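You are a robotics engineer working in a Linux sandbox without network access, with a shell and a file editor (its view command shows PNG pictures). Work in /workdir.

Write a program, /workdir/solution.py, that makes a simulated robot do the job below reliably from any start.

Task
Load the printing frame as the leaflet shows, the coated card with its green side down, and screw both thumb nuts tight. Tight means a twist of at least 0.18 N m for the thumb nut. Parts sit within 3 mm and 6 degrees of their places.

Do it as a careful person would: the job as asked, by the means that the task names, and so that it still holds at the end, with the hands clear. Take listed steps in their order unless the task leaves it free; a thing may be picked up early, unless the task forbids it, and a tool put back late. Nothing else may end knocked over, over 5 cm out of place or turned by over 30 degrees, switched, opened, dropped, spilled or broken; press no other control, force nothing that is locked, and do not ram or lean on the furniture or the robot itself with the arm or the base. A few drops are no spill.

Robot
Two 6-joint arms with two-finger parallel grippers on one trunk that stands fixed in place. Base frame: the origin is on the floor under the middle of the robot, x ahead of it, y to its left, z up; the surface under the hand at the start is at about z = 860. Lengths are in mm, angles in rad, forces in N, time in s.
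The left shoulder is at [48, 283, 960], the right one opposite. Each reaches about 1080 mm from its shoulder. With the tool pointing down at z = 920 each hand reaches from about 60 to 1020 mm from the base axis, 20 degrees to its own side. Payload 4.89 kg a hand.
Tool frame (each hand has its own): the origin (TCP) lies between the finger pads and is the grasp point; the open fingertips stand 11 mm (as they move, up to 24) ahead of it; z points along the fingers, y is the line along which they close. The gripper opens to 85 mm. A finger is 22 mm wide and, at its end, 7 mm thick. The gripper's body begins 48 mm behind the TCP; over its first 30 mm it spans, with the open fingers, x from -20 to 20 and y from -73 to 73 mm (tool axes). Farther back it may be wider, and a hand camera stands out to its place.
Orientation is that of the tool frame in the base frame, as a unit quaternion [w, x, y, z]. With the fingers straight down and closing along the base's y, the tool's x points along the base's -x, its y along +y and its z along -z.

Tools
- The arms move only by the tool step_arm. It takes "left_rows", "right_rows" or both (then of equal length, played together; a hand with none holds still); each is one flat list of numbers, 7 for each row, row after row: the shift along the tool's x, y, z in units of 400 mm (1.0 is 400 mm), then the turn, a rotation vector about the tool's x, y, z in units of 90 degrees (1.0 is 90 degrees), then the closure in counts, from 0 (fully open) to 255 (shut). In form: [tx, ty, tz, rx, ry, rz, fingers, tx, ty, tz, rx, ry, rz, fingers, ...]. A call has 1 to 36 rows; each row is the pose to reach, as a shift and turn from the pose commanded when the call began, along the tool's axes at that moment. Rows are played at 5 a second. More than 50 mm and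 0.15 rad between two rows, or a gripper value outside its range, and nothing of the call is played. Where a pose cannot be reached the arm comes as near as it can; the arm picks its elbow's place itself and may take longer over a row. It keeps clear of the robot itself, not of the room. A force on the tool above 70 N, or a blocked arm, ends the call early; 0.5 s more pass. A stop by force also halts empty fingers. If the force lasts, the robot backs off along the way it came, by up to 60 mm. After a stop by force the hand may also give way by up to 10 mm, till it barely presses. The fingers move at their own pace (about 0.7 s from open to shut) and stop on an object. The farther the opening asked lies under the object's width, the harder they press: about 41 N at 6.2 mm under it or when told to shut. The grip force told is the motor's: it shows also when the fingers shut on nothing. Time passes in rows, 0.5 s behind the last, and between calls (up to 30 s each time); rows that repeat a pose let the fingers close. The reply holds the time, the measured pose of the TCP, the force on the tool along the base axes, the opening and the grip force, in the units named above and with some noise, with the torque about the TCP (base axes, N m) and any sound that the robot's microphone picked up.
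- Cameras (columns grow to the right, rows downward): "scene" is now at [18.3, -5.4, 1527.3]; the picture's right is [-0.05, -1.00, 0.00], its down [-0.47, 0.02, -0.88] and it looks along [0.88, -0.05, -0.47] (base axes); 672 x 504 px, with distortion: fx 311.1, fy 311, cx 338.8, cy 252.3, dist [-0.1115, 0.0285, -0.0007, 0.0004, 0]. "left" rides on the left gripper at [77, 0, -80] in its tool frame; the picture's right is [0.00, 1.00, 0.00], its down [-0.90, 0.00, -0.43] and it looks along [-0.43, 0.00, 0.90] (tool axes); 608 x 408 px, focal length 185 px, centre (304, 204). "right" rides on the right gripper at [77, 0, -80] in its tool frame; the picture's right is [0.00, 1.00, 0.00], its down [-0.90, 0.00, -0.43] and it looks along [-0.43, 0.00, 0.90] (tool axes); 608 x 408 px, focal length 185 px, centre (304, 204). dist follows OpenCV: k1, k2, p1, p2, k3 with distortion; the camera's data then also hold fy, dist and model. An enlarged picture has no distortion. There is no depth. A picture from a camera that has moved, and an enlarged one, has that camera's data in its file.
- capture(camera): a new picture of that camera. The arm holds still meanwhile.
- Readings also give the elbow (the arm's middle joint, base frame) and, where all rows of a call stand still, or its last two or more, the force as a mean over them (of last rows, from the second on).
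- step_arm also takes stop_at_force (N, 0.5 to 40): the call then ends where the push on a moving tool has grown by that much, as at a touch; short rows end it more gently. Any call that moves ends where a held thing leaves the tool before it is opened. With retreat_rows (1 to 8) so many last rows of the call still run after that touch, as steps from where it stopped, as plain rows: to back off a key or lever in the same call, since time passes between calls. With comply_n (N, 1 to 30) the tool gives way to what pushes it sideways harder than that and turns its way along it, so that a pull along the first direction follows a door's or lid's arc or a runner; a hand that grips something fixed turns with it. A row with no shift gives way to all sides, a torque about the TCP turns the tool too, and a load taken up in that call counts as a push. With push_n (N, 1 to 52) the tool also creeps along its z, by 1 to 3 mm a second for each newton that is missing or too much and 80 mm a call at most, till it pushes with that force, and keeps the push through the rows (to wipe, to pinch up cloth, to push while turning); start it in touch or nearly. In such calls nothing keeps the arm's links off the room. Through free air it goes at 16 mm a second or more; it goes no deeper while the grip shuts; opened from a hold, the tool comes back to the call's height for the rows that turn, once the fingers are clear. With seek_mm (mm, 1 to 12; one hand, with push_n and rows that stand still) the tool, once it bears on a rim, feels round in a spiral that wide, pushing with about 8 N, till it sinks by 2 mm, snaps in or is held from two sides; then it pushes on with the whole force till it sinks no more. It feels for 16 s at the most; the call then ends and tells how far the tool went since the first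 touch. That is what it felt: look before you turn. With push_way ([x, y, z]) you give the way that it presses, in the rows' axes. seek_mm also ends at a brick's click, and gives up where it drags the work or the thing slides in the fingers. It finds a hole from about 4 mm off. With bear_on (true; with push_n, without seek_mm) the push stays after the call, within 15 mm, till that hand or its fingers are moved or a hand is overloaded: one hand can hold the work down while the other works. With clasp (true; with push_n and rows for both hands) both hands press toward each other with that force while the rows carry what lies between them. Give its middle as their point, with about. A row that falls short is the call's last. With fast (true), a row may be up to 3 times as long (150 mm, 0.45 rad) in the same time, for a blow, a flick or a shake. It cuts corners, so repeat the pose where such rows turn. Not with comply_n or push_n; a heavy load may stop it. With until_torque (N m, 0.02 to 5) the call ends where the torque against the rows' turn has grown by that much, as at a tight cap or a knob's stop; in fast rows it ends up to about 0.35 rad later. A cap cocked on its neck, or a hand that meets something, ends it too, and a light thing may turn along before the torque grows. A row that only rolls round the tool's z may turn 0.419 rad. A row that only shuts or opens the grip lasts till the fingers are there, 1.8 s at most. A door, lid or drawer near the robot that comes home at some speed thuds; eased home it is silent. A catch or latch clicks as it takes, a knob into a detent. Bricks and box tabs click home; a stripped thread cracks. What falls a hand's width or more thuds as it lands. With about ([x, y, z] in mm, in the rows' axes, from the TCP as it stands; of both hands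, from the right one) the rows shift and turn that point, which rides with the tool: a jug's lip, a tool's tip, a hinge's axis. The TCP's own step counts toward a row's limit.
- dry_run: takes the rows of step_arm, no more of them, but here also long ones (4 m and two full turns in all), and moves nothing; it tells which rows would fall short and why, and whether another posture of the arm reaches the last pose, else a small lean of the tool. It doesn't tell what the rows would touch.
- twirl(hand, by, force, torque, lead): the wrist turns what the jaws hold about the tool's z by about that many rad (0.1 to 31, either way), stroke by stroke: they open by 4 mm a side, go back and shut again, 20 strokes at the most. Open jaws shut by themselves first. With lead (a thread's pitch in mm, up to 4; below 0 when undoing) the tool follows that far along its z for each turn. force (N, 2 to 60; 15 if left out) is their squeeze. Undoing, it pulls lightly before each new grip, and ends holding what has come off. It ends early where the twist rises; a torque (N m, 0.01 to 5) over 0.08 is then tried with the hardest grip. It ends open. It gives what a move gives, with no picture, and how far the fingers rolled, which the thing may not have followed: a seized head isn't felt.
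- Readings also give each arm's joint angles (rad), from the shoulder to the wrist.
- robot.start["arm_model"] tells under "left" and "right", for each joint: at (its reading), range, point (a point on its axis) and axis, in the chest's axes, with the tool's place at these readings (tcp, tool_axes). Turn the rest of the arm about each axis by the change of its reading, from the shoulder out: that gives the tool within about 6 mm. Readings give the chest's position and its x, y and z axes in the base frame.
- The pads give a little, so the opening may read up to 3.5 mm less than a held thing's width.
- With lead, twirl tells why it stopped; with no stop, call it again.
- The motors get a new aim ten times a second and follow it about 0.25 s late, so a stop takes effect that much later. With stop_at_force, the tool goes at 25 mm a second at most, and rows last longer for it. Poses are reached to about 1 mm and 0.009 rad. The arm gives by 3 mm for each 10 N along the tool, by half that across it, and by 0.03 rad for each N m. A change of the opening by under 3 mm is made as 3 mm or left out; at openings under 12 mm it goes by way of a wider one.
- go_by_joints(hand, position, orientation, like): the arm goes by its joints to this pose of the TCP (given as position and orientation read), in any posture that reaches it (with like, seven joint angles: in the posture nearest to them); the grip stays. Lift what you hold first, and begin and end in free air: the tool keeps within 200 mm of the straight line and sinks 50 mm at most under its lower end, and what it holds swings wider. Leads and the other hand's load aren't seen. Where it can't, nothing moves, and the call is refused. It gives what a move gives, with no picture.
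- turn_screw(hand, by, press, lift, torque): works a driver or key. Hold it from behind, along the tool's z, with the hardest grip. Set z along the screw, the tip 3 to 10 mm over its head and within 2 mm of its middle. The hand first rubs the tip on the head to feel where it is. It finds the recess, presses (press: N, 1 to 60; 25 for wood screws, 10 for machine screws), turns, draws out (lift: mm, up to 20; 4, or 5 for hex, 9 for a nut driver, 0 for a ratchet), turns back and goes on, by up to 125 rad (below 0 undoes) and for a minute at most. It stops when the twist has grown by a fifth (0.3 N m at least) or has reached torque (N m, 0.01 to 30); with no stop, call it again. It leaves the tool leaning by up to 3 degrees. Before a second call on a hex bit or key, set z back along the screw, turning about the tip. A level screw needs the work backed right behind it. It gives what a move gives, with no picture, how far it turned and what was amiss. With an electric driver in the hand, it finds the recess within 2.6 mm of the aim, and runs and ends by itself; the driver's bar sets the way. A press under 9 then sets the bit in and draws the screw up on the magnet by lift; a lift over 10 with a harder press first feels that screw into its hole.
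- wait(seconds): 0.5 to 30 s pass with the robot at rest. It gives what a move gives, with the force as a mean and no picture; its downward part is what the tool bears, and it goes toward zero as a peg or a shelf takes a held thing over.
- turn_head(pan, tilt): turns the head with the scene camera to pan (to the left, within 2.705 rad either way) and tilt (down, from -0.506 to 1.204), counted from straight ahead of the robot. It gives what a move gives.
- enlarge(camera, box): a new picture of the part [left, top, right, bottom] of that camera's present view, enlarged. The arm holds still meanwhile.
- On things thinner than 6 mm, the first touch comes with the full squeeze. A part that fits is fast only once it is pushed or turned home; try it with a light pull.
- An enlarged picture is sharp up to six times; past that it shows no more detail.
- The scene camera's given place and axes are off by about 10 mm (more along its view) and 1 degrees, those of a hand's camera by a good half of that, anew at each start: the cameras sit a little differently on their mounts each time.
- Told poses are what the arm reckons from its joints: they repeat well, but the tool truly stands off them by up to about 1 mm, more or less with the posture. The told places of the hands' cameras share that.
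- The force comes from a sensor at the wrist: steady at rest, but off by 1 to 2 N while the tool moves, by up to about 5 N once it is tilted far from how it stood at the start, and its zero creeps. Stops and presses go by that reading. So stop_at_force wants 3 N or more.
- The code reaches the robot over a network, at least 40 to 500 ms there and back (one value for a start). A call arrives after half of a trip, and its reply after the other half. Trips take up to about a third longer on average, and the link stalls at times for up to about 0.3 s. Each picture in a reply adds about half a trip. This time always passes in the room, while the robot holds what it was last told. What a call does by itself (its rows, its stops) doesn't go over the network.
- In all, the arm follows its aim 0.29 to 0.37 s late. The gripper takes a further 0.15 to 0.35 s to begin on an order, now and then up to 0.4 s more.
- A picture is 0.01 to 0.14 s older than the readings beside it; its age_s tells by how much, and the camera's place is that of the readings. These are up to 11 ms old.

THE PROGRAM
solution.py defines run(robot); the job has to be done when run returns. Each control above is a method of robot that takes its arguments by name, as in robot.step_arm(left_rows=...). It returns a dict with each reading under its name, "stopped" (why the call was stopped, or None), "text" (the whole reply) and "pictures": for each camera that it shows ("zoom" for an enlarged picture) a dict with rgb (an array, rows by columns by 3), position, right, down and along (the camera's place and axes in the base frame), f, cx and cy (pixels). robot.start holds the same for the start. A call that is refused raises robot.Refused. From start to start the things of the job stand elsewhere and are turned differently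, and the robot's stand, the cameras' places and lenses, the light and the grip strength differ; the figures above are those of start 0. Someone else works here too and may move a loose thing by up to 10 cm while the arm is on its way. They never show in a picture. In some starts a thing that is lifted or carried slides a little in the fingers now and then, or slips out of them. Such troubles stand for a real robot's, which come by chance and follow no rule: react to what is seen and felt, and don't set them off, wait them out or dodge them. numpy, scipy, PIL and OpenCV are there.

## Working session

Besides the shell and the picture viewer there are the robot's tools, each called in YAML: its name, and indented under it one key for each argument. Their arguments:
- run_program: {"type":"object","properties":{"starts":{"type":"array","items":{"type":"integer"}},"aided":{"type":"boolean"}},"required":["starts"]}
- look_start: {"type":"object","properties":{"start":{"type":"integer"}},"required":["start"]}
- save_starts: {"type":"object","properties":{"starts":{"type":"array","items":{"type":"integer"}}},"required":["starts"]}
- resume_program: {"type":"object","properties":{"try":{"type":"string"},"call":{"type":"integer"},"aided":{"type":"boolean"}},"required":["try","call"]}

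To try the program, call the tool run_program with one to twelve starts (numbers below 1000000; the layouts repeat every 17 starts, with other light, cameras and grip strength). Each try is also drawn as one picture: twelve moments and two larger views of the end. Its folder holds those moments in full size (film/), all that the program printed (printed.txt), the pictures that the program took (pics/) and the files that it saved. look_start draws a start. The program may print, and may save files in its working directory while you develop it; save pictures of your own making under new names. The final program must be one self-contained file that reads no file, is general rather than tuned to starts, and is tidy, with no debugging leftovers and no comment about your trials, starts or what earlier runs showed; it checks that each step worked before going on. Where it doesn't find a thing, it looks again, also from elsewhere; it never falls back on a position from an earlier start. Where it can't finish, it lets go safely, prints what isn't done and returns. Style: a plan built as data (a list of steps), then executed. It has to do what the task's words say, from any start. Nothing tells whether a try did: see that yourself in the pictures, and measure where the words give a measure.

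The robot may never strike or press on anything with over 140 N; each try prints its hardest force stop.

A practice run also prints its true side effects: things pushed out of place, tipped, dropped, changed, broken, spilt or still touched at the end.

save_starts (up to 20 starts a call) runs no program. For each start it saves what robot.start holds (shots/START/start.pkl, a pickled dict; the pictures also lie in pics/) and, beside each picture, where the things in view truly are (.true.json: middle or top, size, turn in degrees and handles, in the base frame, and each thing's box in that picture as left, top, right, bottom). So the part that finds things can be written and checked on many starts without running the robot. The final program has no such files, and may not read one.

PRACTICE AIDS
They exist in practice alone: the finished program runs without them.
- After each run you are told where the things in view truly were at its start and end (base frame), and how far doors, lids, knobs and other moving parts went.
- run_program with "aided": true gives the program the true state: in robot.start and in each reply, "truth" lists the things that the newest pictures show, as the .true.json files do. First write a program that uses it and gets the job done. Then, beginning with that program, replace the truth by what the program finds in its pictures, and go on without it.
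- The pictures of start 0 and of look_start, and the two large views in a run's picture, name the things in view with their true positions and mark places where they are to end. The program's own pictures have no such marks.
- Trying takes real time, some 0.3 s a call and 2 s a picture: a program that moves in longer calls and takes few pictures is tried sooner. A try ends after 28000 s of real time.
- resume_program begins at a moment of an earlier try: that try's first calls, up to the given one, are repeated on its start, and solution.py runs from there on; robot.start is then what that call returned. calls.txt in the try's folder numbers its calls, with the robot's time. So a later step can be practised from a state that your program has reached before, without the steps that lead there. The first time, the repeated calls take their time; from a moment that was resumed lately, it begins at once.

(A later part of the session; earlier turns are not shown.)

```bash
cd /workdir/dev; cat p3_kit.py p4_vision.py
```

```text
# ---------------------------------------------------------------- shapes

def box(xs, ys, zs):
    """A box as (pose of its middle, half sizes)."""
    return pose(np.mean([xs, ys, zs], axis=1)), np.ptp([xs, ys, zs], axis=1) / 2


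def carried(by, boxes):
    return [(by @ middle, half) for middle, half in boxes]


def corners(boxes):
    return np.vstack([apply(middle, np.array(list(product((-1, 1), repeat=3))) * half) for middle, half in boxes])


def crossings(origins, directions, boxes, margin=0.0):
    """Where rays enter and leave each box (boxes x rays); they miss it where enter > leave."""
    middles, halves = np.array([m for m, _ in boxes]), np.array([h for _, h in boxes])[:, None] + margin
    start = (np.atleast_2d(origins) - middles[:, None, :3, 3]) @ middles[:, :3, :3]
    along = np.atleast_2d(directions) @ middles[:, :3, :3] + 1e-9
    low, high = (-halves - start) / along, (halves - start) / along
    return np.minimum(low, high).max(axis=2), np.maximum(low, high).min(axis=2)


def height_under(points, boxes, margin=0.0):
    """The top of whatever stands at the points' places on the bench."""
    enter, leave = crossings(np.asarray(points) * (1, 1, 0), Z, boxes, np.array([margin, margin, 0]))
    return np.where(enter < leave, leave, 0).max(axis=0)


def hand_boxes(opening):
    """The pads, knuckles, links and palm of a gripper, in its tool frame."""
    lead, half = fingertip_lead(opening), opening / 2
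    boxes = [box((-20, 20), (-73, 73), (-78, -48))]
    for side in (-1, 1):
        boxes += [box((-PAD_HALF, PAD_HALF), (side * half, side * (half + 7)), (lead - 38, lead)),
                  box((-8, 8), (side * (half + 5), side * (half + 15)), (lead - 48, lead - 14)),
                  box((-17, 17), (side * (half - 6), side * (half + 28)), (-50, lead - 37))]
    return boxes


WRIST_BOXES = [box((-42, 42), (-45, 45), (-190, -78)), box((40, 95), (-25, 25), (-110, -70)),
               box((-60, 60), (-60, 60), (-300, -190))]


@cache
def hand_points(width):
    """Points on the edges of a hand that holds this width, and of the same hand just before it closes."""
    opened = carried(shift(z=closing_advance(width)), hand_boxes(width + GRIP_ROOM))
    edges = np.array([np.roll(point, k) for point in product(np.linspace(-1, 1, 21), (-1, 1), (-1, 1))
                      for k in range(3)])
    return np.vstack([apply(middle, edges * half) for middle, half in hand_boxes(width) + opened + WRIST_BOXES])


def outline_edges(outline, z, up=1, spacing=1.5):
    """Points on a closed, level edge: rows of position, direction and the two faces' normals."""
    rows = []
    for a, b in zip(outline, np.roll(outline, -1, axis=0)):
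        along = unit(np.append(np.subtract(b, a), 0))
        count = max(int(np.linalg.norm(np.subtract(b, a)) / spacing), 1)
        rows += [(np.append(a + np.subtract(b, a) * t, z), along, up * Z, np.cross(along, Z))
                 for t in (np.arange(count) + 0.5) / count]
    return np.array(rows)


def rectangle(half_x, half_y):
    return np.array([(half_x, -half_y), (half_x, half_y), (-half_x, half_y), (-half_x, -half_y)])


def grid(half_x, half_y):
    return np.array(list(product(*(np.linspace(-half, half, int(half / 3) + 2) for half in (half_x, half_y)), [0])))


def circle(radius, y=0.0, count=16):
    turns = np.arange(count) * 2 * np.pi / count
    return np.column_stack([np.cos(turns), np.sin(turns)]) * radius / np.cos(np.pi / count) + (0, y)


# ---------------------------------------------------------------- the kit

STUD_PLACES, STUD_RADIUS, STUD_HEIGHT = (-56.0, 56.0), 3.0, 21.0
PITCH, FREE_THREAD = 1.0, 6.0  # a nut set on its stud is this far over the bar
FRAME_HEIGHT, BOARD_THICKNESS, RAIL_HEIGHT = 18.0, 8.0, 10.0
FRAME_HALF, POCKET_HALF, NOTCH_HALF, NOTCH_DEPTH = (46.0, 70.0), (29.2, 43.2), 13.5, 12.0
BOARD = box((-165, 75), (-320, 300), (-FRAME_HEIGHT - BOARD_THICKNESS, -FRAME_HEIGHT))
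BENCH = box((-600, 400), (-900, 900), (-60, -FRAME_HEIGHT - BOARD_THICKNESS))

# How far the pads reach down a plate's edge; upright, they need more of it than their leaning corners do.
BITE, UPRIGHT_BITE = 4.5, 3.3

# tool: the tool's pose on the part; spare: how much higher the fingers may stay and still hold it.
Grip = namedtuple("Grip", "cost tool spare")


@dataclass(eq=False)
class Part:
    """A thing of the kit.  Its seat is the height of its middle over the frame's top."""
    name: str
    size: tuple
    colours: tuple
    seat: float = 0.0
    wrong_side: str = None
    holes: tuple = ()
    glossy: bool = False
    plain: bool = False  # its face has one colour right up to the edge
    squeeze: float = SQUEEZE
    rail: tuple = ((-17.5, 17.5), (19, 25))
    pose: np.ndarray = None
    home: np.ndarray = None
    solid_depth = 30.0

    @property
    def body(self):
        return [(np.eye(4), np.array(self.size) / 2)]

    @property
    def face_height(self):
        return self.size[2] / 2

    @property
    def faces(self):
        return [(self.colours, np.eye(4))] + ([((self.wrong_side,), OVER)] if self.wrong_side else [])

    @property
    def underside(self):
        return grid(self.size[0] / 2, self.size[1] / 2) - self.size[2] / 2 * Z

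    @property
    def rails(self):
        """The two rails that the part lies on at first, about a point on the board."""
        return [box(self.rail[0], np.multiply(self.rail[1], end), (0, RAIL_HEIGHT)) for end in (-1, 1)]

    @property
    def entry(self):
        """How far over its seat the part meets the pocket or the studs that guide it."""
        return (STUD_HEIGHT if self.holes else 0) - self.seat + self.face_height

    @cached_property
    def grips(self):
        """Grips across the part's width, from either face."""
        grips = []
        offsets = {sign * offset for sign in (-1, 1) for offset in (0, 1, 2, 3, 4, 6, 12, 20, 30)}
        for (_, side), yaw, lean, offset in product(self.faces, (-90, 90), range(-24, 31, 6), offsets):
            bite = BITE + 0.1 * abs(lean)
            tips = shift(0, offset, self.face_height - bite + PAD_HALF * np.sin(np.radians(abs(lean))))
            tool = side @ tips @ pointing_down(yaw, lean) @ shift(z=-fingertip_lead(self.size[0]))
            spare = bite - max(0.4 * self.size[2] + 0.5 + 0.03 * abs(lean), 0 if lean else UPRIGHT_BITE)
            grips.append(Grip(0.1 * max(lean, -2 * lean) + 0.1 * abs(offset), tool, spare))
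        return sorted(grips, key=lambda grip: grip.cost)

    @cached_property
    def edges(self):
        outlines = [rectangle(self.size[0] / 2, self.size[1] / 2)] + [circle(4.0, y)[::-1] for y in self.holes]
        return np.vstack([outline_edges(outlines[0], -self.face_height, -1)]
                         + [outline_edges(outline, self.face_height) for outline in outlines])


class Frame(Part):
    """The printing frame; its origin is the middle of its top."""
    face_height, solid_depth = 0.0, 16.0

    @property
    def body(self):
        (outer_x, outer_y), (inner_x, inner_y) = FRAME_HALF, POCKET_HALF
        boxes = [box((-outer_x, outer_x), (-outer_y, outer_y), (-FRAME_HEIGHT, -NOTCH_DEPTH - 2))]
        for side, y in zip((-1, 1), STUD_PLACES):
            boxes += [box((-outer_x, outer_x), (side * inner_y, side * outer_y), (-FRAME_HEIGHT, 0)),
                      box((side * inner_x, side * outer_x), (-inner_y, inner_y), (-FRAME_HEIGHT, -NOTCH_DEPTH)),
                      box((-STUD_RADIUS, STUD_RADIUS), (y - STUD_RADIUS, y + STUD_RADIUS), (0, STUD_HEIGHT))]
            boxes += [box((side * inner_x, side * outer_x), (end * NOTCH_HALF, end * inner_y), (-FRAME_HEIGHT, 0))
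                      for end in (-1, 1)]
        return boxes

    @cached_property
    def edges(self):
        (outer_x, outer_y), (inner_x, inner_y) = FRAME_HALF, POCKET_HALF
        right = [(inner_x, inner_y), (inner_x, NOTCH_HALF), (outer_x, NOTCH_HALF), (outer_x, outer_y)]
        half = np.vstack([right, np.multiply(right, (-1, 1))[::-1]])
        return np.vstack([outline_edges(half, 0), outline_edges(-half, 0)]
                         + [outline_edges(circle(2.0, y), STUD_HEIGHT) for y in STUD_PLACES])


class Nut(Part):
    """A thumb nut; its origin is the middle of its head."""
    face_height = 0.0
    HEAD_HALF, HUB_END = 4.75, -10.25
    RINGS = np.array([(12.2, HEAD_HALF), (12.75, 3.7), (12.75, -3.7), (12.2, -HEAD_HALF), (7.0, HUB_END)])

    @property
    def body(self):
        return [box((-12, 12), (-12, 12), (-self.HEAD_HALF, self.HEAD_HALF)), box((-6, 6), (-6, 6), (self.HUB_END, 0))]

    @property
    def entry(self):
        return STUD_HEIGHT - self.seat - self.HUB_END

    @cached_property
    def grips(self):
        """Grips across the head, from all round."""
        grips = []
        for yaw, lean, offset in product(range(0, 360, 15), range(-180, 180, 10), (0, -4, 4, -7, 7)):
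            tool = pointing_down(yaw, lean) @ shift(offset, 0, 5.5 - fingertip_lead(self.size[0]))
            grips.append(Grip(0.05 * abs(lean - 20) + 0.3 * abs(offset), tool, 3.0))
        return sorted(grips, key=lambda grip: grip.cost)

    def extent(self, axis, directions):
        """How far the nut reaches from its origin in each direction."""
        along = np.asarray(directions) @ axis
        across = np.sqrt(np.maximum(1 - along ** 2, 1e-4))
        return np.max(np.multiply.outer(across, self.RINGS[:, 0]) + np.multiply.outer(along, self.RINGS[:, 1]), axis=-1)


# ---------------------------------------------------------------- vision

# Colours as logarithms of red / green, green / blue and brightness against the bench: mean and spread.
COLOURS = {
    "wood": ((0.005, 0.025, 0.10), (0.03, 0.05, 0.40)),
    "teal": ((-0.37, -0.16, 0.23), (0.05, 0.05, 0.35)),
    "black": ((-0.14, -0.26, -1.10), (0.06, 0.08, 0.40)),
    "white": ((-0.17, -0.21, 0.40), (0.04, 0.05, 0.40)),
    "green": ((-0.27, 0.64, 0.37), (0.06, 0.15, 0.40)),
    "cream": ((-0.14, -0.17, 0.50), (0.035, 0.045, 0.35)),
    "red": ((0.86, -0.16, -0.80), (0.20, 0.10, 0.40)),
    "orange": ((0.16, 0.21, 0.10), (0.04, 0.07, 0.35)),
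    "steel": ((-0.13, -0.19, 0.12), (0.04, 0.06, 0.50)),
    "mahogany": ((0.09, -0.10, -0.55), (0.08, 0.07, 0.40)),
}


def tones(rgb):
    red, green, blue = np.moveaxis(np.log(rgb + 4.0), -1, 0)
    return np.stack([red - green, green - blue, green], axis=-1)


def camera_pose(picture):
    return pose(picture["position"], np.transpose([picture["right"], picture["down"], picture["along"]]))


class View:
    """A picture, where it was taken from, and the boxes that hide a part of it."""

    def __init__(self, picture, camera, bench_tone=0.0, screens=()):
        self.rgb = cv2.GaussianBlur(picture["rgb"].astype(np.float32), (0, 0), 1.0)
        self.focal, self.centre = picture["f"], np.array([picture["cx"], picture["cy"]]) - 0.5
        self.camera, self.bench_tone, self.screens = camera, bench_tone, list(screens)

    @property
    def eye(self):
        return self.camera[:3, 3]

    def project(self, points):
        local = apply(inverse(self.camera), points)
        return local[..., :2] / np.maximum(local[..., 2:], 1e-3) * self.focal + self.centre

    def rays(self, pixels):
        """Directions in the camera's own axes."""
        return np.concatenate([(pixels - self.centre) / self.focal, np.ones_like(pixels[..., :1])], axis=-1)

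    def sample(self, pixels):
        return cv2.remap(self.rgb, pixels.astype(np.float32), None, cv2.INTER_LINEAR, borderMode=cv2.BORDER_REPLICATE)

    def blocked(self, points, boxes, margin):
        """Which points have one of the boxes in front of them."""
        if not len(boxes):
            return np.zeros(len(points), bool)
        enter, leave = crossings(self.eye, points - self.eye, boxes, margin)
        return ((enter < leave) & (enter < 1) & (leave > 0)).any(axis=0)

    def shows(self, points, others=()):
        """Which points lie in the picture with nothing in front of them."""
        pixels = self.project(points)
        inside = ((pixels > 3) & (pixels < np.array(self.rgb.shape[1::-1]) - 4)).all(axis=1)
        return inside & ~self.blocked(points, self.screens, 0.5) & ~self.blocked(points, others, -0.3)

    def likeness(self, rgb, colours):
        """From 0 to 1, how much more like one of these colours than like bare wood each pixel is."""
        tone = tones(rgb) - self.bench_tone
        if "brass" in colours:
            glare = (rgb[..., 1] > 235) & (rgb[..., 2] < 0.85 * rgb[..., 1])
            return np.maximum(expit((tone[..., 1] - tone[..., 0] - 0.23) * 30) * (tone[..., 0] > -0.16), glare)

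        def distance(colour):
            return np.sum(((tone - COLOURS[colour][0]) / COLOURS[colour][1]) ** 2, axis=-1)
        return expit((np.minimum(distance("wood"), 14) - np.min([distance(c) for c in colours], axis=0)) / 2)

    def plan_view(self, plane, half_x, half_y, cell):
        """The picture laid flat on a plane: its grid of points, their colours and which are seen."""
        xs, ys = (np.arange(-(half // cell), half // cell + 1) * cell for half in (half_x, half_y))
        points = apply(plane, np.stack([*np.meshgrid(xs, ys, indexing="ij"), np.zeros((len(xs), len(ys)))], axis=-1))
        return points, self.sample(self.project(points)), self.shows(points.reshape(-1, 3)).reshape(points.shape[:2])


def spot(view, part, colours, around, reach, swing=90):
    """Places near a pose where the part's colours fill its outline and end there: (score, pose), best first."""
    cell = 1.0 if max(reach) < 40 else 2.0
    radius = np.hypot(*part.size[:2]) / 2 + 6
    points, rgb, seen = view.plan_view(around @ shift(z=part.face_height), reach[0] + radius, reach[1] + radius, cell)
    like = ((view.likeness(rgb, colours) - 0.5) * seen).astype(np.float32)
    border = int(radius // cell)
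    x, y = np.meshgrid(*[np.arange(-border, border + 1) * cell] * 2, indexing="ij")
    yaws = np.arange(-swing, swing + 1, 5 if swing > 20 else 2.5)
    scores = []
    for cos, sin in zip(np.cos(np.radians(yaws)), np.sin(np.radians(yaws))):
        beyond = np.maximum(abs(x * cos + y * sin) - part.size[0] / 2, abs(y * cos - x * sin) - part.size[1] / 2)
        inside, fringe = (beyond < 0) & (beyond > -part.solid_depth), (beyond > 0) & (beyond < 6)
        kernel = (inside / inside.sum() - 0.7 * fringe / fringe.sum()).astype(np.float32)
        scores.append(cv2.filter2D(like, -1, kernel)[border:-border, border:-border] + 0.15)
    best, which = np.max(scores, axis=0), np.argmax(scores, axis=0)
    peaks = np.argwhere((best == ndimage.maximum_filter(best, int(30 / cell))) & (best > 0.4))
    found = [(best[i, j], pose(points[i + border, j + border], around[:3, :3]) @ turn(Z, yaws[which[i, j]])
              @ shift(z=-part.face_height)) for i, j in peaks]
    return sorted(found, key=lambda item: -item[0])


def edge_marks(view, part, at, reach, others=()):
    """Look for the part's edges within a reach of where they should be.

    Returns the model points that found an edge, the normals (camera axes) of the planes through the
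    camera and those edges, and the support: the share of the visible points that found one close by,
    where the edges along and across the part count alike.
    """
    to_eye = apply(inverse(at), view.eye) - part.edges[:, 0]
    facing = np.sum(part.edges[:, 2:] * to_eye[:, None], axis=2) > 0
    wanted = facing.any(axis=1) & view.shows(apply(at, part.edges[:, 0]), others)
    points, along, _, flank = part.edges[wanted].transpose(1, 0, 2)
    if len(points) < 20:
        return points[:0], points[:0], 0.0
    scale = view.focal / np.linalg.norm(to_eye[wanted], axis=1)
    pixels, inland = (view.project(apply(at, points - depth * flank)) for depth in (0, reach + 2))
    tangent = unit(view.project(apply(at, points + along)) - pixels)
    normal = tangent[:, ::-1] * (1, -1)
    normal *= np.where(np.sum(normal * (inland - pixels), axis=1, keepdims=True) > 0, -1, 1)
    width = max(reach * scale.mean(), 1.0)
    offsets = np.arange(-np.ceil(2 * width) - 2, np.ceil(2 * width) + 2.1, 0.5)
    lines = pixels[:, None] + offsets[:, None] * normal[:, None]
    profile = np.mean([view.sample(lines + slide * tangent[:, None]) for slide in (-2, -1, 0, 1, 2)], axis=0)
    steps = profile[:, 2:] - profile[:, :-2]
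    if part.glossy:
        redness, blueness, _ = view.bench_tone + COLOURS["white"][0]
        sheen = unit(np.exp([redness, 0, -blueness]))
        steps = 2.5 * (steps - 0.85 * (steps @ sheen)[..., None] * sheen)
    slope = np.linalg.norm(steps, axis=2)
    before, here, after = slope[:, :-2], slope[:, 1:-1], slope[:, 2:]
    contrast = here / (profile[:, 2:-2].mean(axis=2) + 30)
    merit = ((here >= before) & (here > after) & (contrast > 0.015)) * contrast / (contrast + 0.08)
    if part.plain:
        strangeness = np.log((np.roll(profile, 3, axis=1)[:, 2:-2] + 30) / (view.sample(inland[:, None]) + 30))
        merit *= np.where(facing[wanted, :1], 1 / (1 + 25 * np.mean(strangeness ** 2, axis=2)), 1)
    choice = np.argmax(merit * np.exp(-(offsets[2:-2] / width) ** 2 / 2), axis=1)
    before, here, after, merit, contrast = (values[np.arange(len(points)), choice]
                                            for values in (before, here, after, merit, contrast))
    offset = offsets[2:-2][choice] + 0.25 * (before - after) / np.minimum(before - 2 * here + after, -1e-6)
    hit = merit > 0
    edge = (pixels + offset[:, None] * normal)[hit]
    planes = unit(np.cross(view.rays(edge), view.rays(edge + tangent[hit])))
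    close = hit & (contrast > 0.03) & (abs(offset) < np.maximum(0.4 * scale, 1.0))
    lengthwise = abs(along[:, 1]) > 0.7
    return points[hit], planes, np.mean([close[group].mean() for group in (lengthwise, ~lengthwise) if group.any()])


def misfit(points, planes, at, camera):
    return np.sum(apply(inverse(camera) @ at, points) * planes, axis=1)


WIDE_REACHES = (6.0, 4.0, 3.0, 2.0, 1.2, 0.7, 0.4)


def fit_edges(views, part, guess, slack, others=(), reaches=WIDE_REACHES[2:]):
    """Settle a part's edges onto those in the views.  slack: how far (mm, rad) the guess may be out."""
    change = np.zeros(6)
    for reach in reaches:
        marks = [(*edge_marks(view, part, nudged(guess, change), reach, others)[:2], view) for view in views]

        def residuals(trial):
            at = nudged(guess, trial)
            return np.concatenate([softened(misfit(points, planes, at, view.camera), reach / 2) / 0.7
                                   for points, planes, view in marks] + [trial / slack])
        change = least_squares(residuals, change, method="lm", x_scale=slack, max_nfev=60).x
    at = nudged(guess, change)
    return at, min(edge_marks(view, part, at, reaches[-1], others)[2] for view in views)


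def softened(errors, scale):
    """Errors whose squares grow only slowly beyond a scale, so that stray marks count for little."""
    return np.sign(errors) * scale * np.sqrt(np.log1p((errors / scale) ** 2))


def locate(view, part, guess, reach, others=(), held=False):
    """The pose of a flat part within a reach of a guess, by its colour and then by its edges, and their support."""
    under = OVER if apply(inverse(guess), view.eye)[2] < 0 else np.eye(4)
    guess = guess @ under
    plane = guess if held else levelled(guess)
    found = [(score, at, side) for (colours, side), height in product(part.faces, (0, -0.6 * reach, 0.6 * reach))
             for score, at in spot(view, part, colours, plane @ shift(z=height), (reach, reach), 10 + reach / 2)]
    if not found and not held:
        raise Trouble(f"the {part.name} is not where it was")
    _, start, side = max(found, key=lambda item: item[0], default=(0, guess, under))
    starts = [start, guess] if held or gap(start, guess)[0] < 10 else [start]
    slack = (3, 3, 3, 0.05, 0.004 if held or part.holes else 0.05, 0.05)
    fits = [fit_edges([view], part, at, slack, others) for at in starts]
    for tilt in ((0, 0, 0), (0.2, 0, 0), (-0.2, 0, 0), (0, 0.25, 0), (0, -0.25, 0))[:3 if held else 5]:
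        if max(support for _, support in fits) < 0.85:
            slack = (10, 10, 20, 0.2, 0.004 if held else 0.2 * part.size[0] / part.size[1], 0.1)
            fits.append(fit_edges([view], part, start @ spin(tilt), slack, others, WIDE_REACHES))
    at, support = max(fits, key=lambda fit: fit[1] - min(0.01 * angle(fit[0][:3, 2], plane[:3, 2]), 0.05))
    return at @ (under if held else side), support


def mount_correction(views, sightings, part):
    """How the camera truly sits on its mount, from one still part that it saw from several sides."""
    marks = [edge_marks(view, part, at, 0.4)[:2] for view, at in zip(views, sightings)]

    def residuals(trial):
        correction, at = nudged(np.eye(4), trial[:6]), nudged(sightings[0], trial[6:])
        errors = [softened(misfit(*mark, at, view.camera @ correction), 1.0) for mark, view in zip(marks, views)]
        return np.concatenate(errors + [trial[:6] / (5, 5, 10, 0.01, 0.01, 0.01), at[:2, 2] / 0.005])
    result = least_squares(residuals, np.zeros(12), x_scale="jac")
    return nudged(np.eye(4), result.x[:6]), nudged(sightings[0], result.x[6:]), np.sqrt(np.mean(result.fun[:-8] ** 2))


def nut_marks(view, point, others=(), brass_things=()):
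    """The brass blob at a point: the eye, normals of the planes that graze it, and the ray to its hole if seen."""
    pixel, scale = view.project(point), view.focal / np.linalg.norm(point - view.eye)
    rows, columns = np.indices(view.rgb.shape[:2])
    distance = np.hypot(columns - pixel[0], rows - pixel[1]) / scale
    brush = cv2.getStructuringElement(cv2.MORPH_ELLIPSE, (int(scale) * 2 + 1,) * 2)
    brass = ((view.likeness(view.rgb, ("brass",)) > 0.5) & (distance < 45)).astype(np.uint8)
    labels, count = ndimage.label(cv2.morphologyEx(cv2.morphologyEx(brass, cv2.MORPH_CLOSE, brush),
                                                   cv2.MORPH_OPEN, brush))
    central = np.bincount(labels[distance < 14], minlength=count + 2)[1:]
    if central.max() < 100 * scale ** 2:
        raise Trouble("a nut is not where it was")
    blob = ndimage.binary_fill_holes(labels == 1 + central.argmax())
    if blob.sum() > 1500 * scale ** 2:
        raise Trouble("a yellow patch is too large for a nut")
    pixels = np.argwhere(blob)[:, ::-1]
    outward = unit(circle(1.0, count=32))
    rim = pixels[np.argmax(pixels @ outward.T, axis=0)] + 0.3 * outward
    beside = unit(view.rays(rim + 2 * outward)) @ view.camera[:3, :3].T * view.focal / scale
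    true_rim = view.shows(view.eye + 0.93 * beside, others) & ~view.blocked(view.eye + 2 * beside, brass_things, 1.5)
    if true_rim.sum() < 12:
        raise Trouble("a nut is too much hidden")
    planes = unit(np.cross(view.rays(rim + outward[:, ::-1] * (-1, 1)), view.rays(rim)))[true_rim] @ view.camera[:3, :3].T

    green = view.rgb[..., 1]
    surround = cv2.morphologyEx(green, cv2.MORPH_CLOSE, np.ones((int(7.5 * scale),) * 2, np.uint8))
    labels, count = ndimage.label(cv2.morphologyEx((green < 0.7 * surround).astype(np.uint8), cv2.MORPH_OPEN, brush))
    for label in np.setdiff1d(labels[blob], np.append(labels[~blob], 0)):
        dark = labels == label
        near = cv2.dilate(dark.astype(np.uint8), brush)
        border = cv2.dilate(near, brush) > near
        pixels = np.argwhere(dark)[:, ::-1]
        narrow, wide = 4 * np.sqrt(np.linalg.eigvalsh(np.cov(pixels.T))) / scale
        if 5.2 < wide < 7.8 and narrow > 2 and np.percentile(green[border], 10) > 1.3 * np.median(green[dark]):
            return view.eye, planes, unit(view.camera[:3, :3] @ view.rays(pixels.mean(axis=0)))
    return view.eye, planes, None


def fit_nut(sightings, nut, guess, slack):
    """Settle a nut into its outlines.  Returns its pose and the remaining error (mm)."""
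    def residuals(trial):
        at = nudged(guess, np.append(trial, 0))
        middle, axis, errors = at[:3, 3], at[:3, 2], []
        for eye, planes, hole in sightings:
            errors.append(planes @ (middle - eye) + nut.extent(axis, planes))
            if hole is not None:
                mouth = middle + axis * (nut.HEAD_HALF if hole @ axis < 0 else nut.HUB_END)
                errors += [np.cross(hole, mouth - eye)] * 6
        return np.append(softened(np.concatenate(errors), 0.5), trial / slack[:5])
    result = least_squares(residuals, np.zeros(5), method="lm", x_scale=(1, 1, 1, 0.1, 0.1), max_nfev=150)
    return nudged(guess, np.append(result.x, 0)), np.sqrt(np.mean(result.fun[:-5] ** 2))


def guess_nut(sightings, nut, near):
    """Try a nut in all attitudes.  Returns the best pose, its error and the error of the best other attitude."""
    axes = [axis for axis in product((-1, 0, 1), repeat=3) if np.abs(axis).sum() in (1, 3)]
    fits = [fit_nut(sightings, nut, upright(near, axis), (30, 30, 30, 9, 9)) for axis in axes]
    best, error = min(fits, key=lambda fit: fit[1])
    return best, error, min((other for at, other in fits if angle(at[:3, 2], best[:3, 2]) > 15), default=np.inf)
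```

```bash
cd /workdir/dev; cat p5_plan.py
```

```text
# ---------------------------------------------------------------- planning

# drop: from how high the part may be let go; entry: how far over the pose it meets what guides it.
Goal = namedtuple("Goal", "cost kind pose drop entry")
# The room left round the fingers when a grip is chosen, and what will do once the part is in the hand.
PLANNED_MARGIN, LEAST_MARGIN = 1.2, -0.6
FLATTEST = -0.3  # the fingers point down by at least this share
ENDS = (np.eye(4), HALF_TURN)


def kit():
    plate = (56, 84, 3)
    return [Part("glass pane", plate, ("teal",), -12.5),
            Part("negative", (56, 84, 2), ("black", "white"), -10.0, glossy=True),
            Part("coated card", plate, ("cream",), -7.5, wrong_side="green"),
            Part("felt pad", plate, ("red",), -4.5, plain=True),
            Part("pressure back", (56, 84, 6), ("orange",), 0.0, plain=True),
            Part("pressure bar", (20, 134, 4), ("steel",), 5.0, holes=STUD_PLACES, squeeze=FIRM_SQUEEZE,
                 rail=((-14.5, 14.5), (26, 34))),
            Nut("first nut", (26, 26, 15), ("brass",), 23.25, squeeze=FIRM_SQUEEZE),
            Nut("second nut", (26, 26, 15), ("brass",), 23.25, squeeze=FIRM_SQUEEZE)]


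class Bench:
    """What is known to stand where, and how a part can get from there to its seat."""

    def __init__(self, hands):
        self.hands = hands
        self.frame = Frame("frame", (92, 140, 18), ("mahogany",))
        self.parts = kit()
        self.nuts = [part for part in self.parts if isinstance(part, Nut)]
        self.misses, self.shoves = [], []  # grips that failed and slides that were tried

    def part(self, name):
        return next(part for part in self.parts if part.name == name)

    @property
    def studs(self):
        return [self.frame.pose @ shift(y=y) for y in STUD_PLACES]

    def move_frame(self, at):
        """Take a new measure of the frame; what lies on its board goes along."""
        for part in self.parts:
            if part.pose is not None and self.frame.pose is not None:
                part.pose = at @ inverse(self.frame.pose) @ part.pose
        self.frame.pose = at

    def note_rails(self, part):
        on_board = inverse(self.frame.pose) @ part.pose
        if abs(on_board[2, 3] - part.face_height + FRAME_HEIGHT - RAIL_HEIGHT) < 5 and abs(on_board[2, 2]) > 0.99:
            part.home = levelled(on_board)
            part.home[2, 3] = -FRAME_HEIGHT

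    def bodies(self, but):
        return [piece for part in self.parts + [self.frame] if part is not but and part.pose is not None
                for piece in carried(part.pose, part.body)]

    def obstacles(self, but):
        rails = [rail for part in self.parts if part.home is not None for rail in carried(part.home, part.rails)]
        return carried(self.frame.pose, [BENCH, BOARD] + rails) + self.bodies(but)

    def settled(self, part, at):
        """About where a part comes to lie that falls from a pose."""
        if self.frame.pose is None or part is self.frame:
            return at
        ground = height_under(apply(at, part.underside), self.obstacles(part)).mean()
        return shift(z=ground + part.size[2] / 2 + 3 - at[2, 3]) @ levelled(at)

    def is_near_frame(self, at):
        return self.frame.pose is not None and np.linalg.norm((at - self.frame.pose)[:2, 3]) < 100

    def beyond_board(self, points):
        """How far points lie outside the board, not counting the clear bench toward the robot."""
        on_board = apply(inverse(self.frame.pose @ BOARD[0]), points)
        return np.maximum(on_board[..., 0] - BOARD[1][0], abs(on_board[..., 1]) - BOARD[1][1])

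    def brass_things(self, but):
        """The studs and the other nut, which a picture may merge with a nut."""
        studs = carried(self.frame.pose, [box((-3, 3), (y - 3, y + 3), (0, STUD_HEIGHT)) for y in STUD_PLACES])
        return studs + [piece for nut in self.nuts if nut is not but and nut.pose is not None
                        for piece in carried(nut.pose, nut.body)]

    def nearest_stud(self, nut):
        return min(self.studs, key=lambda stud: gap(stud, nut.pose)[0])

    def is_seated(self, part):
        if isinstance(part, Nut):
            error = inverse(self.nearest_stud(part) @ shift(z=part.seat)) @ part.pose
            return np.linalg.norm(error[:2, 3]) < 3 and error[2, 3] < 4.5 and angle(error[:3, 2], Z) < 16
        error = inverse(self.frame.pose @ shift(z=part.seat)) @ part.pose
        return (np.linalg.norm(error[:2, 3]) < 4 and error[2, 3] < 0.6 * part.entry + 1.4
                and abs((yaw_of(error) + 90) % 180 - 90) < 3 and angle(error[:3, 2], Z) < 0.42 * part.entry)

    def free_place(self, obstacles, room):
        """A bare place on the board in front of the frame, or None."""
        for y in sorted(range(-250, 251, 10), key=abs):
            place = self.frame.pose @ shift(-115, y, -FRAME_HEIGHT)
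            if height_under(place[:3, 3], obstacles, room)[0] < place[2, 3] + 1:
                return [place]
        return []

    def seats(self, part):
        """Where the part belongs; a card may also go to the other hand, to be turned over."""
        frame = self.frame.pose
        if isinstance(part, Nut):
            taken = [nut.pose[:3, 3] for nut in self.nuts if nut is not part and nut.pose is not None]
            return [Goal(0, "seat", stud @ shift(z=part.seat) @ turn(Z, yaw), 5, part.entry)
                    for stud, yaw in product(self.studs, range(0, 360, 15))
                    if all(np.linalg.norm((stud[:3, 3] - other)[:2]) > 10 for other in taken)]
        goals = [Goal(0, "seat", frame @ shift(z=part.seat) @ end, min(part.entry, 11), part.entry)
                 for end in ENDS[:len(part.faces)]]
        if part.wrong_side:
            between = shift(frame[0, 3] - 250, 0, frame[2, 3] + 65)
            goals += [Goal(5, "other hand", between @ turn(X, tilt) @ end, 2, 0) for tilt in (-90, 90) for end in ENDS]
        return goals

    def rests(self, part):
        """The places where a part can be left to be gripped anew."""
        obstacles = self.obstacles(part)
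        if isinstance(part, Nut):
            attitudes = ((0, shift(z=-part.HUB_END)), (20, shift(z=part.size[0] / 2) @ turn(Y, -90)))
            return [Goal(cost, "rest", place @ turn(Z, heading) @ attitude @ turn(Z, yaw), 3.5, 0)
                    for place, (cost, attitude) in product(self.free_place(obstacles, 35), attitudes)
                    for heading, yaw in product(range(0, 360, 90 if cost else 360), range(0, 360, 15))]
        places = [(0, self.frame.pose @ other.home @ shift(z=RAIL_HEIGHT)) for other in self.parts
                  if other.home is not None] + [(20, place) for place in self.free_place(obstacles, 48)]
        goals = []
        for (cost, place), end, (_, side) in product(places, ENDS, part.faces):
            at = place @ shift(z=part.face_height) @ end @ side
            if height_under(apply(at, part.edges[::4, 0]), obstacles, 3.0).max() < place[2, 3] + 1:
                goals.append(Goal(cost + 2 * (end is HALF_TURN), "rest", at, 6, 0))
        return goals

    def choices(self, part):
        """Lists of goals, the better first: the seat, the rests from which a hand gets to the seat, any rest."""
        seats = self.seats(part)
        yield seats
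        rests = self.rests(part)
        if not isinstance(part, Nut):
            easy = [grip for grip in part.grips if grip.cost < 2.5]
            yield [rest for rest in rests if self.cheapest_grip(part, rest.pose, self.hands, easy, seats)]
        yield rests

    def fit_hand(self, hand, tool, width, obstacles, margin, limit=np.inf):
        """How far the hand must stay over a pose, and how awkward that pose is; None if it is out of the question."""
        slant = 3 * (1 + tool[2, 2]) + 12 * max(tool[2, 2] + 0.64, 0) + 10 * abs(tool[2, 1])
        if tool[2, 2] > FLATTEST or slant >= limit or not hand.reaches(tool, shift(z=20) @ tool, spare=6 + 5 * margin):
            return None
        points = apply(tool, hand_points(width))
        heights = points[:, 2] - self.frame.pose[2, 3]
        overhang = np.max(self.beyond_board(points[heights < 90]), initial=0)
        low = points[heights < 35]
        near = [(middle, half) for middle, half in obstacles
                if np.linalg.norm((middle - tool)[:2, 3]) < np.linalg.norm(half) + 160]
        rise, wary_rise = (np.max(height_under(low, near, room) - low[:, 2], initial=0) for room in (margin, margin + 1))
        roll = max(abs(hand.posture(tool)[2]) - 100, 0)
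        return rise, 0.3 * wary_rise + 0.05 * overhang + slant + roll / 30

    def best_goal(self, hand, part, grip, goals, obstacles, margin, limit=np.inf):
        """The cheapest goal for a hand that has the part by this grip: (cost, goal or None)."""
        best = (limit, None)
        for goal in goals:
            tool = goal.pose @ grip
            if goal.kind == "other hand" and not offers(hand, tool, goal.pose, part):
                continue
            fit = self.fit_hand(hand, tool, part.size[0], obstacles, margin, best[0] - goal.cost)
            if fit and fit[0] <= goal.drop - 1.5 * margin and goal.cost + fit[1] < best[0]:
                best = (goal.cost + fit[1], goal)
        return best

    def cheapest_grip(self, part, at, hands, grips, goals):
        """The hand and the grip that best take a part from a pose to a goal, or None; the first hand is preferred."""
        obstacles, best = self.obstacles(part), (np.inf, None)
        least = min((goal.cost for goal in goals), default=0)
        ups = np.reshape([goal.pose[2, :3] for goal in goals], (-1, 3))
        grips = [grip for grip in grips if (ups @ grip.tool[:3, 2] < FLATTEST).any()]
        for grip, hand in product(grips, hands):
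            cost, tool = grip.cost + 2 * hands.index(hand), at @ grip.tool
            fit = self.fit_hand(hand, tool, part.size[0], obstacles, PLANNED_MARGIN, best[0] - cost - least)
            if fit and fit[0] <= max(grip.spare - 15 * abs(tool[2, 1]), 0):
                cost += fit[1] + 2 * fit[0] / grip.spare + 2 * sum(max(gap(tool, other)) < 4 for other in self.misses)
                held = inverse(at) @ shift(z=fit[0]) @ tool
                onward, goal = self.best_goal(hand, part, held, goals, obstacles, PLANNED_MARGIN, best[0] - cost)
                if goal:
                    best = (cost + onward, (hand, grip))
        return best[1]

    def best_grip(self, part, hands, allowed=lambda tool: True):
        """The hand and the grip that bring the part nearest to its seat."""
        sunk = height_under(part.pose[:3, 3], self.obstacles(part), -3.0)[0] + part.face_height - part.pose[2, 3]
        at = shift(z=np.clip(sunk, 0, 3)) @ part.pose
        grips = [grip for grip in part.grips if allowed(at @ grip.tool)]
        for goals in self.choices(part):
            if choice := self.cheapest_grip(part, at, hands, grips, goals):
                return choice
        raise Trouble(f"there is no room to grip the {part.name}")

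    def ways_to_flat(self, part):
        """Slides that leave a part lying flat with room for the fingers, best first.

        A good one is short, square to an edge, nowhere uphill, and has not been tried from here before.
        """
        obstacles = self.obstacles(part)
        at = part.pose @ (OVER if part.pose[2, 2] < 0 else np.eye(4))
        half_x, half_y = np.array(part.size[:2]) / 2
        points, support = apply(at, part.underside), apply(levelled(at), grid(half_x / 2, half_y / 2))
        room = apply(levelled(at), np.vstack([grid(half_x + 4, half_y + 4), grid(half_x + 20, 20)]))
        start = height_under(points, obstacles, 2.0)
        tried = [way for place, way in self.shoves if gap(place, part.pose)[0] < 8]
        ways = []
        for heading in np.arange(0, 360, 22.5):
            heights, climb = start, 0.0
            for distance in range(5, 181, 5):
                way = distance * turn(Z, yaw_of(at) + heading)[:3, 0]
                limits = np.minimum(np.maximum(points[:, 2] + 2.5, start), heights.max())
                heights = height_under(points + way, obstacles, 2.0)
                climb = max(climb, (heights - limits).max())
                if self.beyond_board(at[:3, 3] + way) > 0:
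                    break
                if height_under(room + way, obstacles, 2.0).max() < height_under(support + way, obstacles).min() + 1:
                    repeats = sum(angle(way, other) < 30 for other in tried)
                    ways.append((distance * (1.5 if heading % 90 else 1) + 40 * climb + 200 * repeats, way))
                    break
        return [way for _, way in sorted(ways, key=lambda item: item[0])]

    def best_shove(self, part):
        """Push a part by its rear edge if shut fingers can get at that, else drag it by pressing on its face.

        Returns the hand, its first and last pose, and whether it presses.
        """
        obstacles, outline = self.obstacles(part), apply(part.pose, part.edges[:, 0]) - part.pose[:3, 3]
        for way, pressing in product(self.ways_to_flat(part), (False, True)):
            ahead = unit(way)
            in_line = outline[abs(np.cross(outline, ahead)[:, 2]) < 4]
            behind = in_line[np.argmin(in_line @ ahead - in_line[:, 2])] - 18 * ahead - 8 * Z
            tip, run, spare = (part.size[2] / 2 * Z, way + 4 * ahead, 1.0) if pressing else (behind, way + 10 * ahead, 6.5)
            for lean, hand, yaw in product((-15, 15, -30), self.hands, (90, -90, 0, 180)):
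                tool = (pose(part.pose[:3, 3] + tip) @ pointing_down(np.degrees(np.arctan2(way[1], way[0])) + yaw, lean)
                        @ shift(np.sign(lean) * PAD_HALF, 0, -fingertip_lead(0)))
                fits = [self.fit_hand(hand, pose(run * t) @ tool, 0, obstacles, 0.5) for t in np.linspace(0, 1, 7)]
                if all(fits) and max(fits)[0] < spare:
                    self.shoves.append((part.pose, way))
                    tool = shift(z=max(fits)[0]) @ tool
                    return hand, tool, pose(run) @ tool, pressing
        raise Trouble(f"the {part.name} is hemmed in")


def offers(hand, tool, at, part):
    """Whether a hand holds an upright card by its upper end, with its right face to the other hand."""
    tips = apply(tool, (0, 0, fingertip_lead(part.size[0])))
    return tips[2] > at[2, 3] + 26 and at[1, 2] * hand.side < 0 and tool[1, 2] * hand.side < 0
```

```bash
cd /workdir/dev; sed -n 1,290p p6_job.py
```

```text
# ---------------------------------------------------------------- the job

BENCH_HEIGHT = 860.0
CARRY_HEIGHT, TRANSIT_HEIGHT = BENCH_HEIGHT + 60, BENCH_HEIGHT + 125
SIDES = ((90, 15), (0, -25), (-90, 15), (0, 15))
LOOKOUTS = ((760, 170), (720, -20), (520, 150), (700, 420))
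ATTEMPTS, TIME_ALLOWED, DRAG_FORCE = 12, 3600.0, 5.0
PROOF, WEAK_PROOF = 0.72, 0.55
SWEEP = 120
# The torque (N m) asked of each stroke in turn: less as they go on, for fingers that slip on the nut.
TORQUES = [0.28] * 16 + [0.25] * 8 + [0.22] * 8 + [0.2] * 4


class Hand(Arm):
    """An arm with its camera and the part that it holds."""

    def __init__(self, robot, name, readings):
        super().__init__(robot, name, readings)
        self.lens = robot.start["pictures"][name]
        self.mount = inverse(self.tool) @ camera_pose(self.lens)
        self.correction, self.bench_tone = np.eye(4), 0.0
        self.load = self.hold = None

    @property
    def boxes(self):
        return carried(self.tool, hand_boxes(self.width))

    def look(self, part=None, at=None, border=12.0):
        """A picture of all that the camera sees, or enlarged about a part."""
        size = np.array(self.lens["rgb"].shape[1::-1])
        middle = half = size / 2
        if part:
            points = corners([(at @ place, extent + border) for place, extent in part.body])
            pixels = View(self.lens, self.tool @ self.mount @ self.correction).project(points).clip(0, size)
            half = size / 2 * max(*(np.ptp(pixels, axis=0) / size), 1 / 7)
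            middle = np.clip((pixels.min(axis=0) + pixels.max(axis=0)) / 2, half, size - half)
        reply = self.robot.enlarge(camera=self.name, box=[round(n) for n in (*(middle - half), *(middle + half))])
        self.readings.update(reply)
        picture = reply["pictures"]["zoom"]
        return View(picture, camera_pose(picture) @ self.correction, self.bench_tone, self.boxes)

    def raised(self, tool, height=CARRY_HEIGHT):
        """A tool pose, lifted till the fingers and their load are over a height."""
        solids = hand_boxes(self.width) + (carried(self.hold, self.load.body) if self.load else [])
        return self.within_reach(shift(z=max(height - corners(carried(tool, solids))[:, 2].min(), 0)) @ tool)

    def travel(self, target, **options):
        """Rise, cross over and come down onto the target."""
        distance = np.linalg.norm((target - self.tool)[:2, 3])
        height = CARRY_HEIGHT if self.load or distance < 200 else TRANSIT_HEIGHT
        self.go(self.raised(self.tool, height), self.raised(target, height), target,
                step=30 if self.load else 40, **options)

    def park(self):
        rest = shift(430, 390 * self.side, 1120) @ pointing_down(0)
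        if gap(self.tool, rest)[0] > 20:
            self.travel(rest, opening=FULL_OPENING, within=10)

    def grasp(self, part, grip, way):
        """Come in along a way till the fingers are round the part or on what it lies on, and close them."""
        width, target = part.size[0], part.pose @ grip.tool
        advance = closing_advance(width) * target[:3, 2]
        self.go(pose(advance - (14 + part.size[2]) * way) @ target, opening=width + GRIP_ROOM, within=1.0)
        touched = self.feel(pose(advance) @ target, step=3)
        if (target[:3, 3] + advance - self.tool[:3, 3]) @ way > grip.spare + 3:
            raise Trouble(f"the fingers met something over the {part.name}")
        self.move(pose(-advance * (0.6 if touched else 1)) @ self.tool)
        self.fingers(width - part.squeeze)
        if not self.holds(width):
            raise Trouble(f"the fingers missed the {part.name}")
        self.load, self.hold = part, inverse(self.tool) @ part.pose
        self.hold[1, 3] = 0

    def stroke(self, stud, lean):
        """Tool poses that turn a nut clockwise about its stud, leaning toward the shoulder."""
        tips = pose(stud[:3, 3]) @ shift(z=12 + 0.5 * PAD_HALF * np.sin(np.radians(lean)))
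        return [shift(z=yaw / 360 * PITCH) @ tips @ pointing_down(self.heading(stud[:3, 3]) + yaw, -lean)
                @ shift(z=-fingertip_lead(26)) for yaw in np.linspace(SWEEP / 2, -SWEEP / 2, 35)]

    def release(self, way=Z):
        """Open a little and draw back along a way."""
        self.fingers(min(self.width + GRIP_ROOM, FULL_OPENING))
        self.load = None
        self.go(self.within_reach(pose(45 * way) @ self.tool), step=20)


class Job:
    """The steps of the job, each of which checks its own result."""

    def __init__(self, robot):
        readings = dict(robot.start)
        self.hands = [Hand(robot, name, readings) for name in ("left", "right")]
        self.bench = Bench(self.hands)
        self.strokes = {}

    def use(self, hand):
        """Give a hand the bench to itself."""
        self.hands.sort(key=lambda other: other is not hand)
        self.hands[1].park()
        return hand

    def hand_near(self, point):
        """The hand at work, unless the point lies well to the other's side."""
        return self.use(self.hands[0] if point[1] * self.hands[0].side > -110 else self.hands[1])

    # ------------------------------------------------------------ looking

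    def view_from(self, hand, point, side, height=70):
        """Bring the camera near a point, from one of several sides."""
        yaw, lean = SIDES[side % len(SIDES)]
        if self.bench.frame.pose is not None:
            board, half = self.bench.frame.pose @ BOARD[0], BOARD[1]
            point = apply(board, np.clip(apply(inverse(board), point), (-400, 50 - half[1], 10), (*(half[:2] - 50), 25)))
        tool = pose(point + height * Z) @ pointing_down(yaw * hand.side, lean)
        hand.travel(hand.within_reach(tool), opening=FULL_OPENING)

    def calibrate(self, hand, part, at):
        """Learn how the camera sits on the hand by looking at a plate from all sides."""
        views, sightings = [], []
        for side in range(len(SIDES)):
            self.view_from(hand, at[:3, 3], side)
            views.append(hand.look(part, at, 22))
            sightings.append(locate(views[-1], part, at, 25)[0])
        correction, _, error = mount_correction(views, sightings, part)
        if error > 0.5:
            raise Trouble(f"the views of the {part.name} do not agree")
        hand.correction = hand.correction @ correction

    def candidates(self, view, part, margin=np.inf):
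        """Places in a wide view that have the part's colour and size, within a margin of the board, best first."""
        yaw = 0 if part.pose is None else yaw_of(part.pose)
        level = shift(*view.eye[:2], BENCH_HEIGHT + (26 if part is self.bench.frame else 15)) @ turn(Z, yaw)
        swing = 0 if isinstance(part, Nut) else 90
        found = [item for colours, _ in part.faces for item in spot(view, part, colours, level, (300, 300), swing)]
        found = [at for _, at in sorted(found, key=lambda item: -item[0])]
        if self.bench.frame.pose is not None:
            found = [at for at in found if self.bench.beyond_board(at[:3, 3]) < margin]
        if isinstance(part, Nut):
            others = [nut.pose for nut in self.bench.nuts if nut is not part and nut.pose is not None]
            found = [at for at in found if all(gap(at, other)[0] > 22 for other in others)]
        return found[:3]

    def recognise(self, hand, view, part, margin, proof=PROOF):
        """Enlarge the likely places of a wide view until one of them is the part."""
        for guess in self.candidates(view, part, margin):
            guess = self.bench.settled(part, guess)
            try:
                if isinstance(part, Nut):
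                    sighting = self.sight_nut(hand, part, guess, 20)
                    at, error, _ = guess_nut([sighting], part, guess[:3, 3])
                    if error > 0.3 / proof or abs(at - guess)[2, 3] > 18 / proof:
                        continue
                    part.pose = fit_nut([sighting], part, guess, (30, 30, 1, 0.1, 0.1))[0]
                else:
                    self.measure(hand, part, guess, 20, proof)
                return True
            except Trouble:
                pass
        return False

    def lookout(self, hand, x=760, y=170):
        self.use(hand).travel(shift(x, y * hand.side, BENCH_HEIGHT + 200) @ pointing_down(0, -15), opening=FULL_OPENING)
        return hand.look()

    def search(self, part, nearby=False):
        """Look for a part about where it was last, then over the whole bench."""
        for proof in (PROOF, WEAK_PROOF):
            if part.pose is not None and (nearby or proof < PROOF):
                hand = self.hand_near(part.pose[:3, 3])
                for side in range(3):
                    self.view_from(hand, part.pose[:3, 3], side, 130)
                    if self.recognise(hand, hand.look(), part, 90, proof):
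                        return
            for hand, (x, y) in product(list(self.hands), LOOKOUTS):
                if self.recognise(hand, self.lookout(hand, x, y), part, 250, proof):
                    return
        raise Trouble(f"the {part.name} is nowhere to be seen")

    def sight_nut(self, hand, nut, guess, border):
        return nut_marks(hand.look(nut, guess, border), guess[:3, 3], self.bench.bodies(nut), self.bench.brass_things(nut))

    def measure_nut(self, hand, nut, guess, slack):
        at, error = fit_nut([self.sight_nut(hand, nut, guess, 12)], nut, guess, slack)
        if error > 0.7:
            raise Trouble(f"the {nut.name} does not lie as it did")
        nut.pose = at

    def measure(self, hand, part, guess, reach=8.0, proof=PROOF):
        """Update a part's pose from one enlarged picture.  proof: the share of its outline that must fit."""
        if isinstance(part, Nut):
            return self.measure_nut(hand, part, guess, (reach / 5,) * 3 + (reach / 160,) * 2)
        view = hand.look(part, guess, reach + 4)
        others = self.bench.bodies(part) + self.hands[1].boxes
        if part is self.bench.frame:
            slack = (reach, reach, reach, 0.004, 0.004, reach / 200)
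            at, support = fit_edges([view], part, levelled(guess), slack, others, WIDE_REACHES[reach <= 8:])
        else:
            at, support = locate(view, part, guess, reach, others, any(each.load is part for each in self.hands))
        if support < proof:
            raise Trouble(f"the outline of the {part.name} does not fit")
        if part is self.bench.frame:
            self.bench.move_frame(levelled(at))
        else:
            part.pose = at

    def study_nut(self, hand, nut, first_side):
        """Look at a loose nut from several sides until it is clear how it lies."""
        sightings = []
        for side in range(first_side, first_side + len(SIDES)):
            self.view_from(hand, nut.pose[:3, 3], side)
            sightings.append(self.sight_nut(hand, nut, nut.pose, 16))
            if len(sightings) > 1:
                at, error, rival = guess_nut(sightings, nut, nut.pose[:3, 3])
                if error < 0.4 and rival > 1.25 * error or error < 0.5 and len(sightings) == len(SIDES):
                    nut.pose = at
                    return
        raise Trouble(f"it is unclear how the {nut.name} lies")

    def check_frame(self, hand):
        self.measure(hand, self.bench.frame, self.bench.frame.pose, 4, WEAK_PROOF)

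    def find(self, part):
        """Measure a part from close by, and the frame if it is near; search for what has gone."""
        for side in range(len(SIDES)):
            if self.hands[0].readings["time"] > TIME_ALLOWED:
                raise Trouble("the job has taken too long")
            missing = part
            try:
                if part.pose is None:
                    self.search(part)
                hand = self.hand_near(part.pose[:3, 3])
                self.view_from(hand, part.pose[:3, 3], side)
                if self.bench.is_near_frame(part.pose):
                    missing = self.bench.frame
                    self.check_frame(hand)
                    missing = part
                if isinstance(part, Nut):
                    return self.study_nut(hand, part, side)
                return self.measure(hand, part, part.pose, 12, PROOF if side < 2 else WEAK_PROOF)
            except Trouble as trouble:
                print(f"Looking again: {trouble}.")
                self.search(missing, nearby=side % 2 == 0)
        raise Trouble(f"the {part.name} cannot be made out")

    def survey(self):
        """Set up each hand's camera and find the frame and the parts."""
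        bench = self.bench
        for hand in list(self.hands):
            for attempt in range(3):
                view = self.lookout(hand, 760 - 50 * attempt)
                _, rgb, seen = view.plan_view(shift(700, 0, BENCH_HEIGHT), 250, 400, 5)
                hand.bench_tone = view.bench_tone = np.median(tones(rgb[seen]), axis=0)
                plates = [(part, at) for part in map(bench.part, ("coated card", "felt pad", "pressure back"))
                          for at in self.candidates(view, part)[:1]]
                plates.sort(key=lambda plate: np.linalg.norm(plate[1][:3, 3] - view.eye))
                try:
                    if plates:
                        self.calibrate(hand, *plates[attempt % len(plates)])
                        break
                except Trouble as trouble:
                    print(f"Looking again: {trouble}.")
            else:
                raise Trouble(f"the {hand.name} camera found no plate to be set up on")
            view = self.lookout(hand)
            for part in [bench.frame] + bench.parts:
                if part.pose is None or part.pose[1, 3] * hand.side > 0 and not isinstance(part, Nut):
                    self.recognise(hand, view, part, 60, WEAK_PROOF if part is bench.frame else PROOF)
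        for part in [bench.frame] + bench.parts:
            if part.pose is None:
                self.search(part)
            if type(part) is Part:
                bench.note_rails(part)

    # ------------------------------------------------------------ moving parts

    def shove(self, part):
        """Slide a part that cannot be gripped to a flat, open place."""
        hand, start, end, pressing = self.bench.best_shove(part)
        self.use(hand).travel(shift(z=20) @ start, opening=0, within=1.0)
        touched = hand.feel(shift(z=-5 * pressing) @ start)
        way = (end - start)[:3, 3]
        if touched and pressing:
            hand.move(pose(way) @ hand.tool, step=4, push_n=DRAG_FORCE, push_way=(-start[2, :3]).tolist())
        else:
            hand.feel(pose(way + 0.5 * touched * Z) @ hand.tool, step=4)
        hand.move(hand.raised(hand.tool), step=20)
        part.pose = self.bench.settled(part, pose(0.7 * way) @ part.pose)
```

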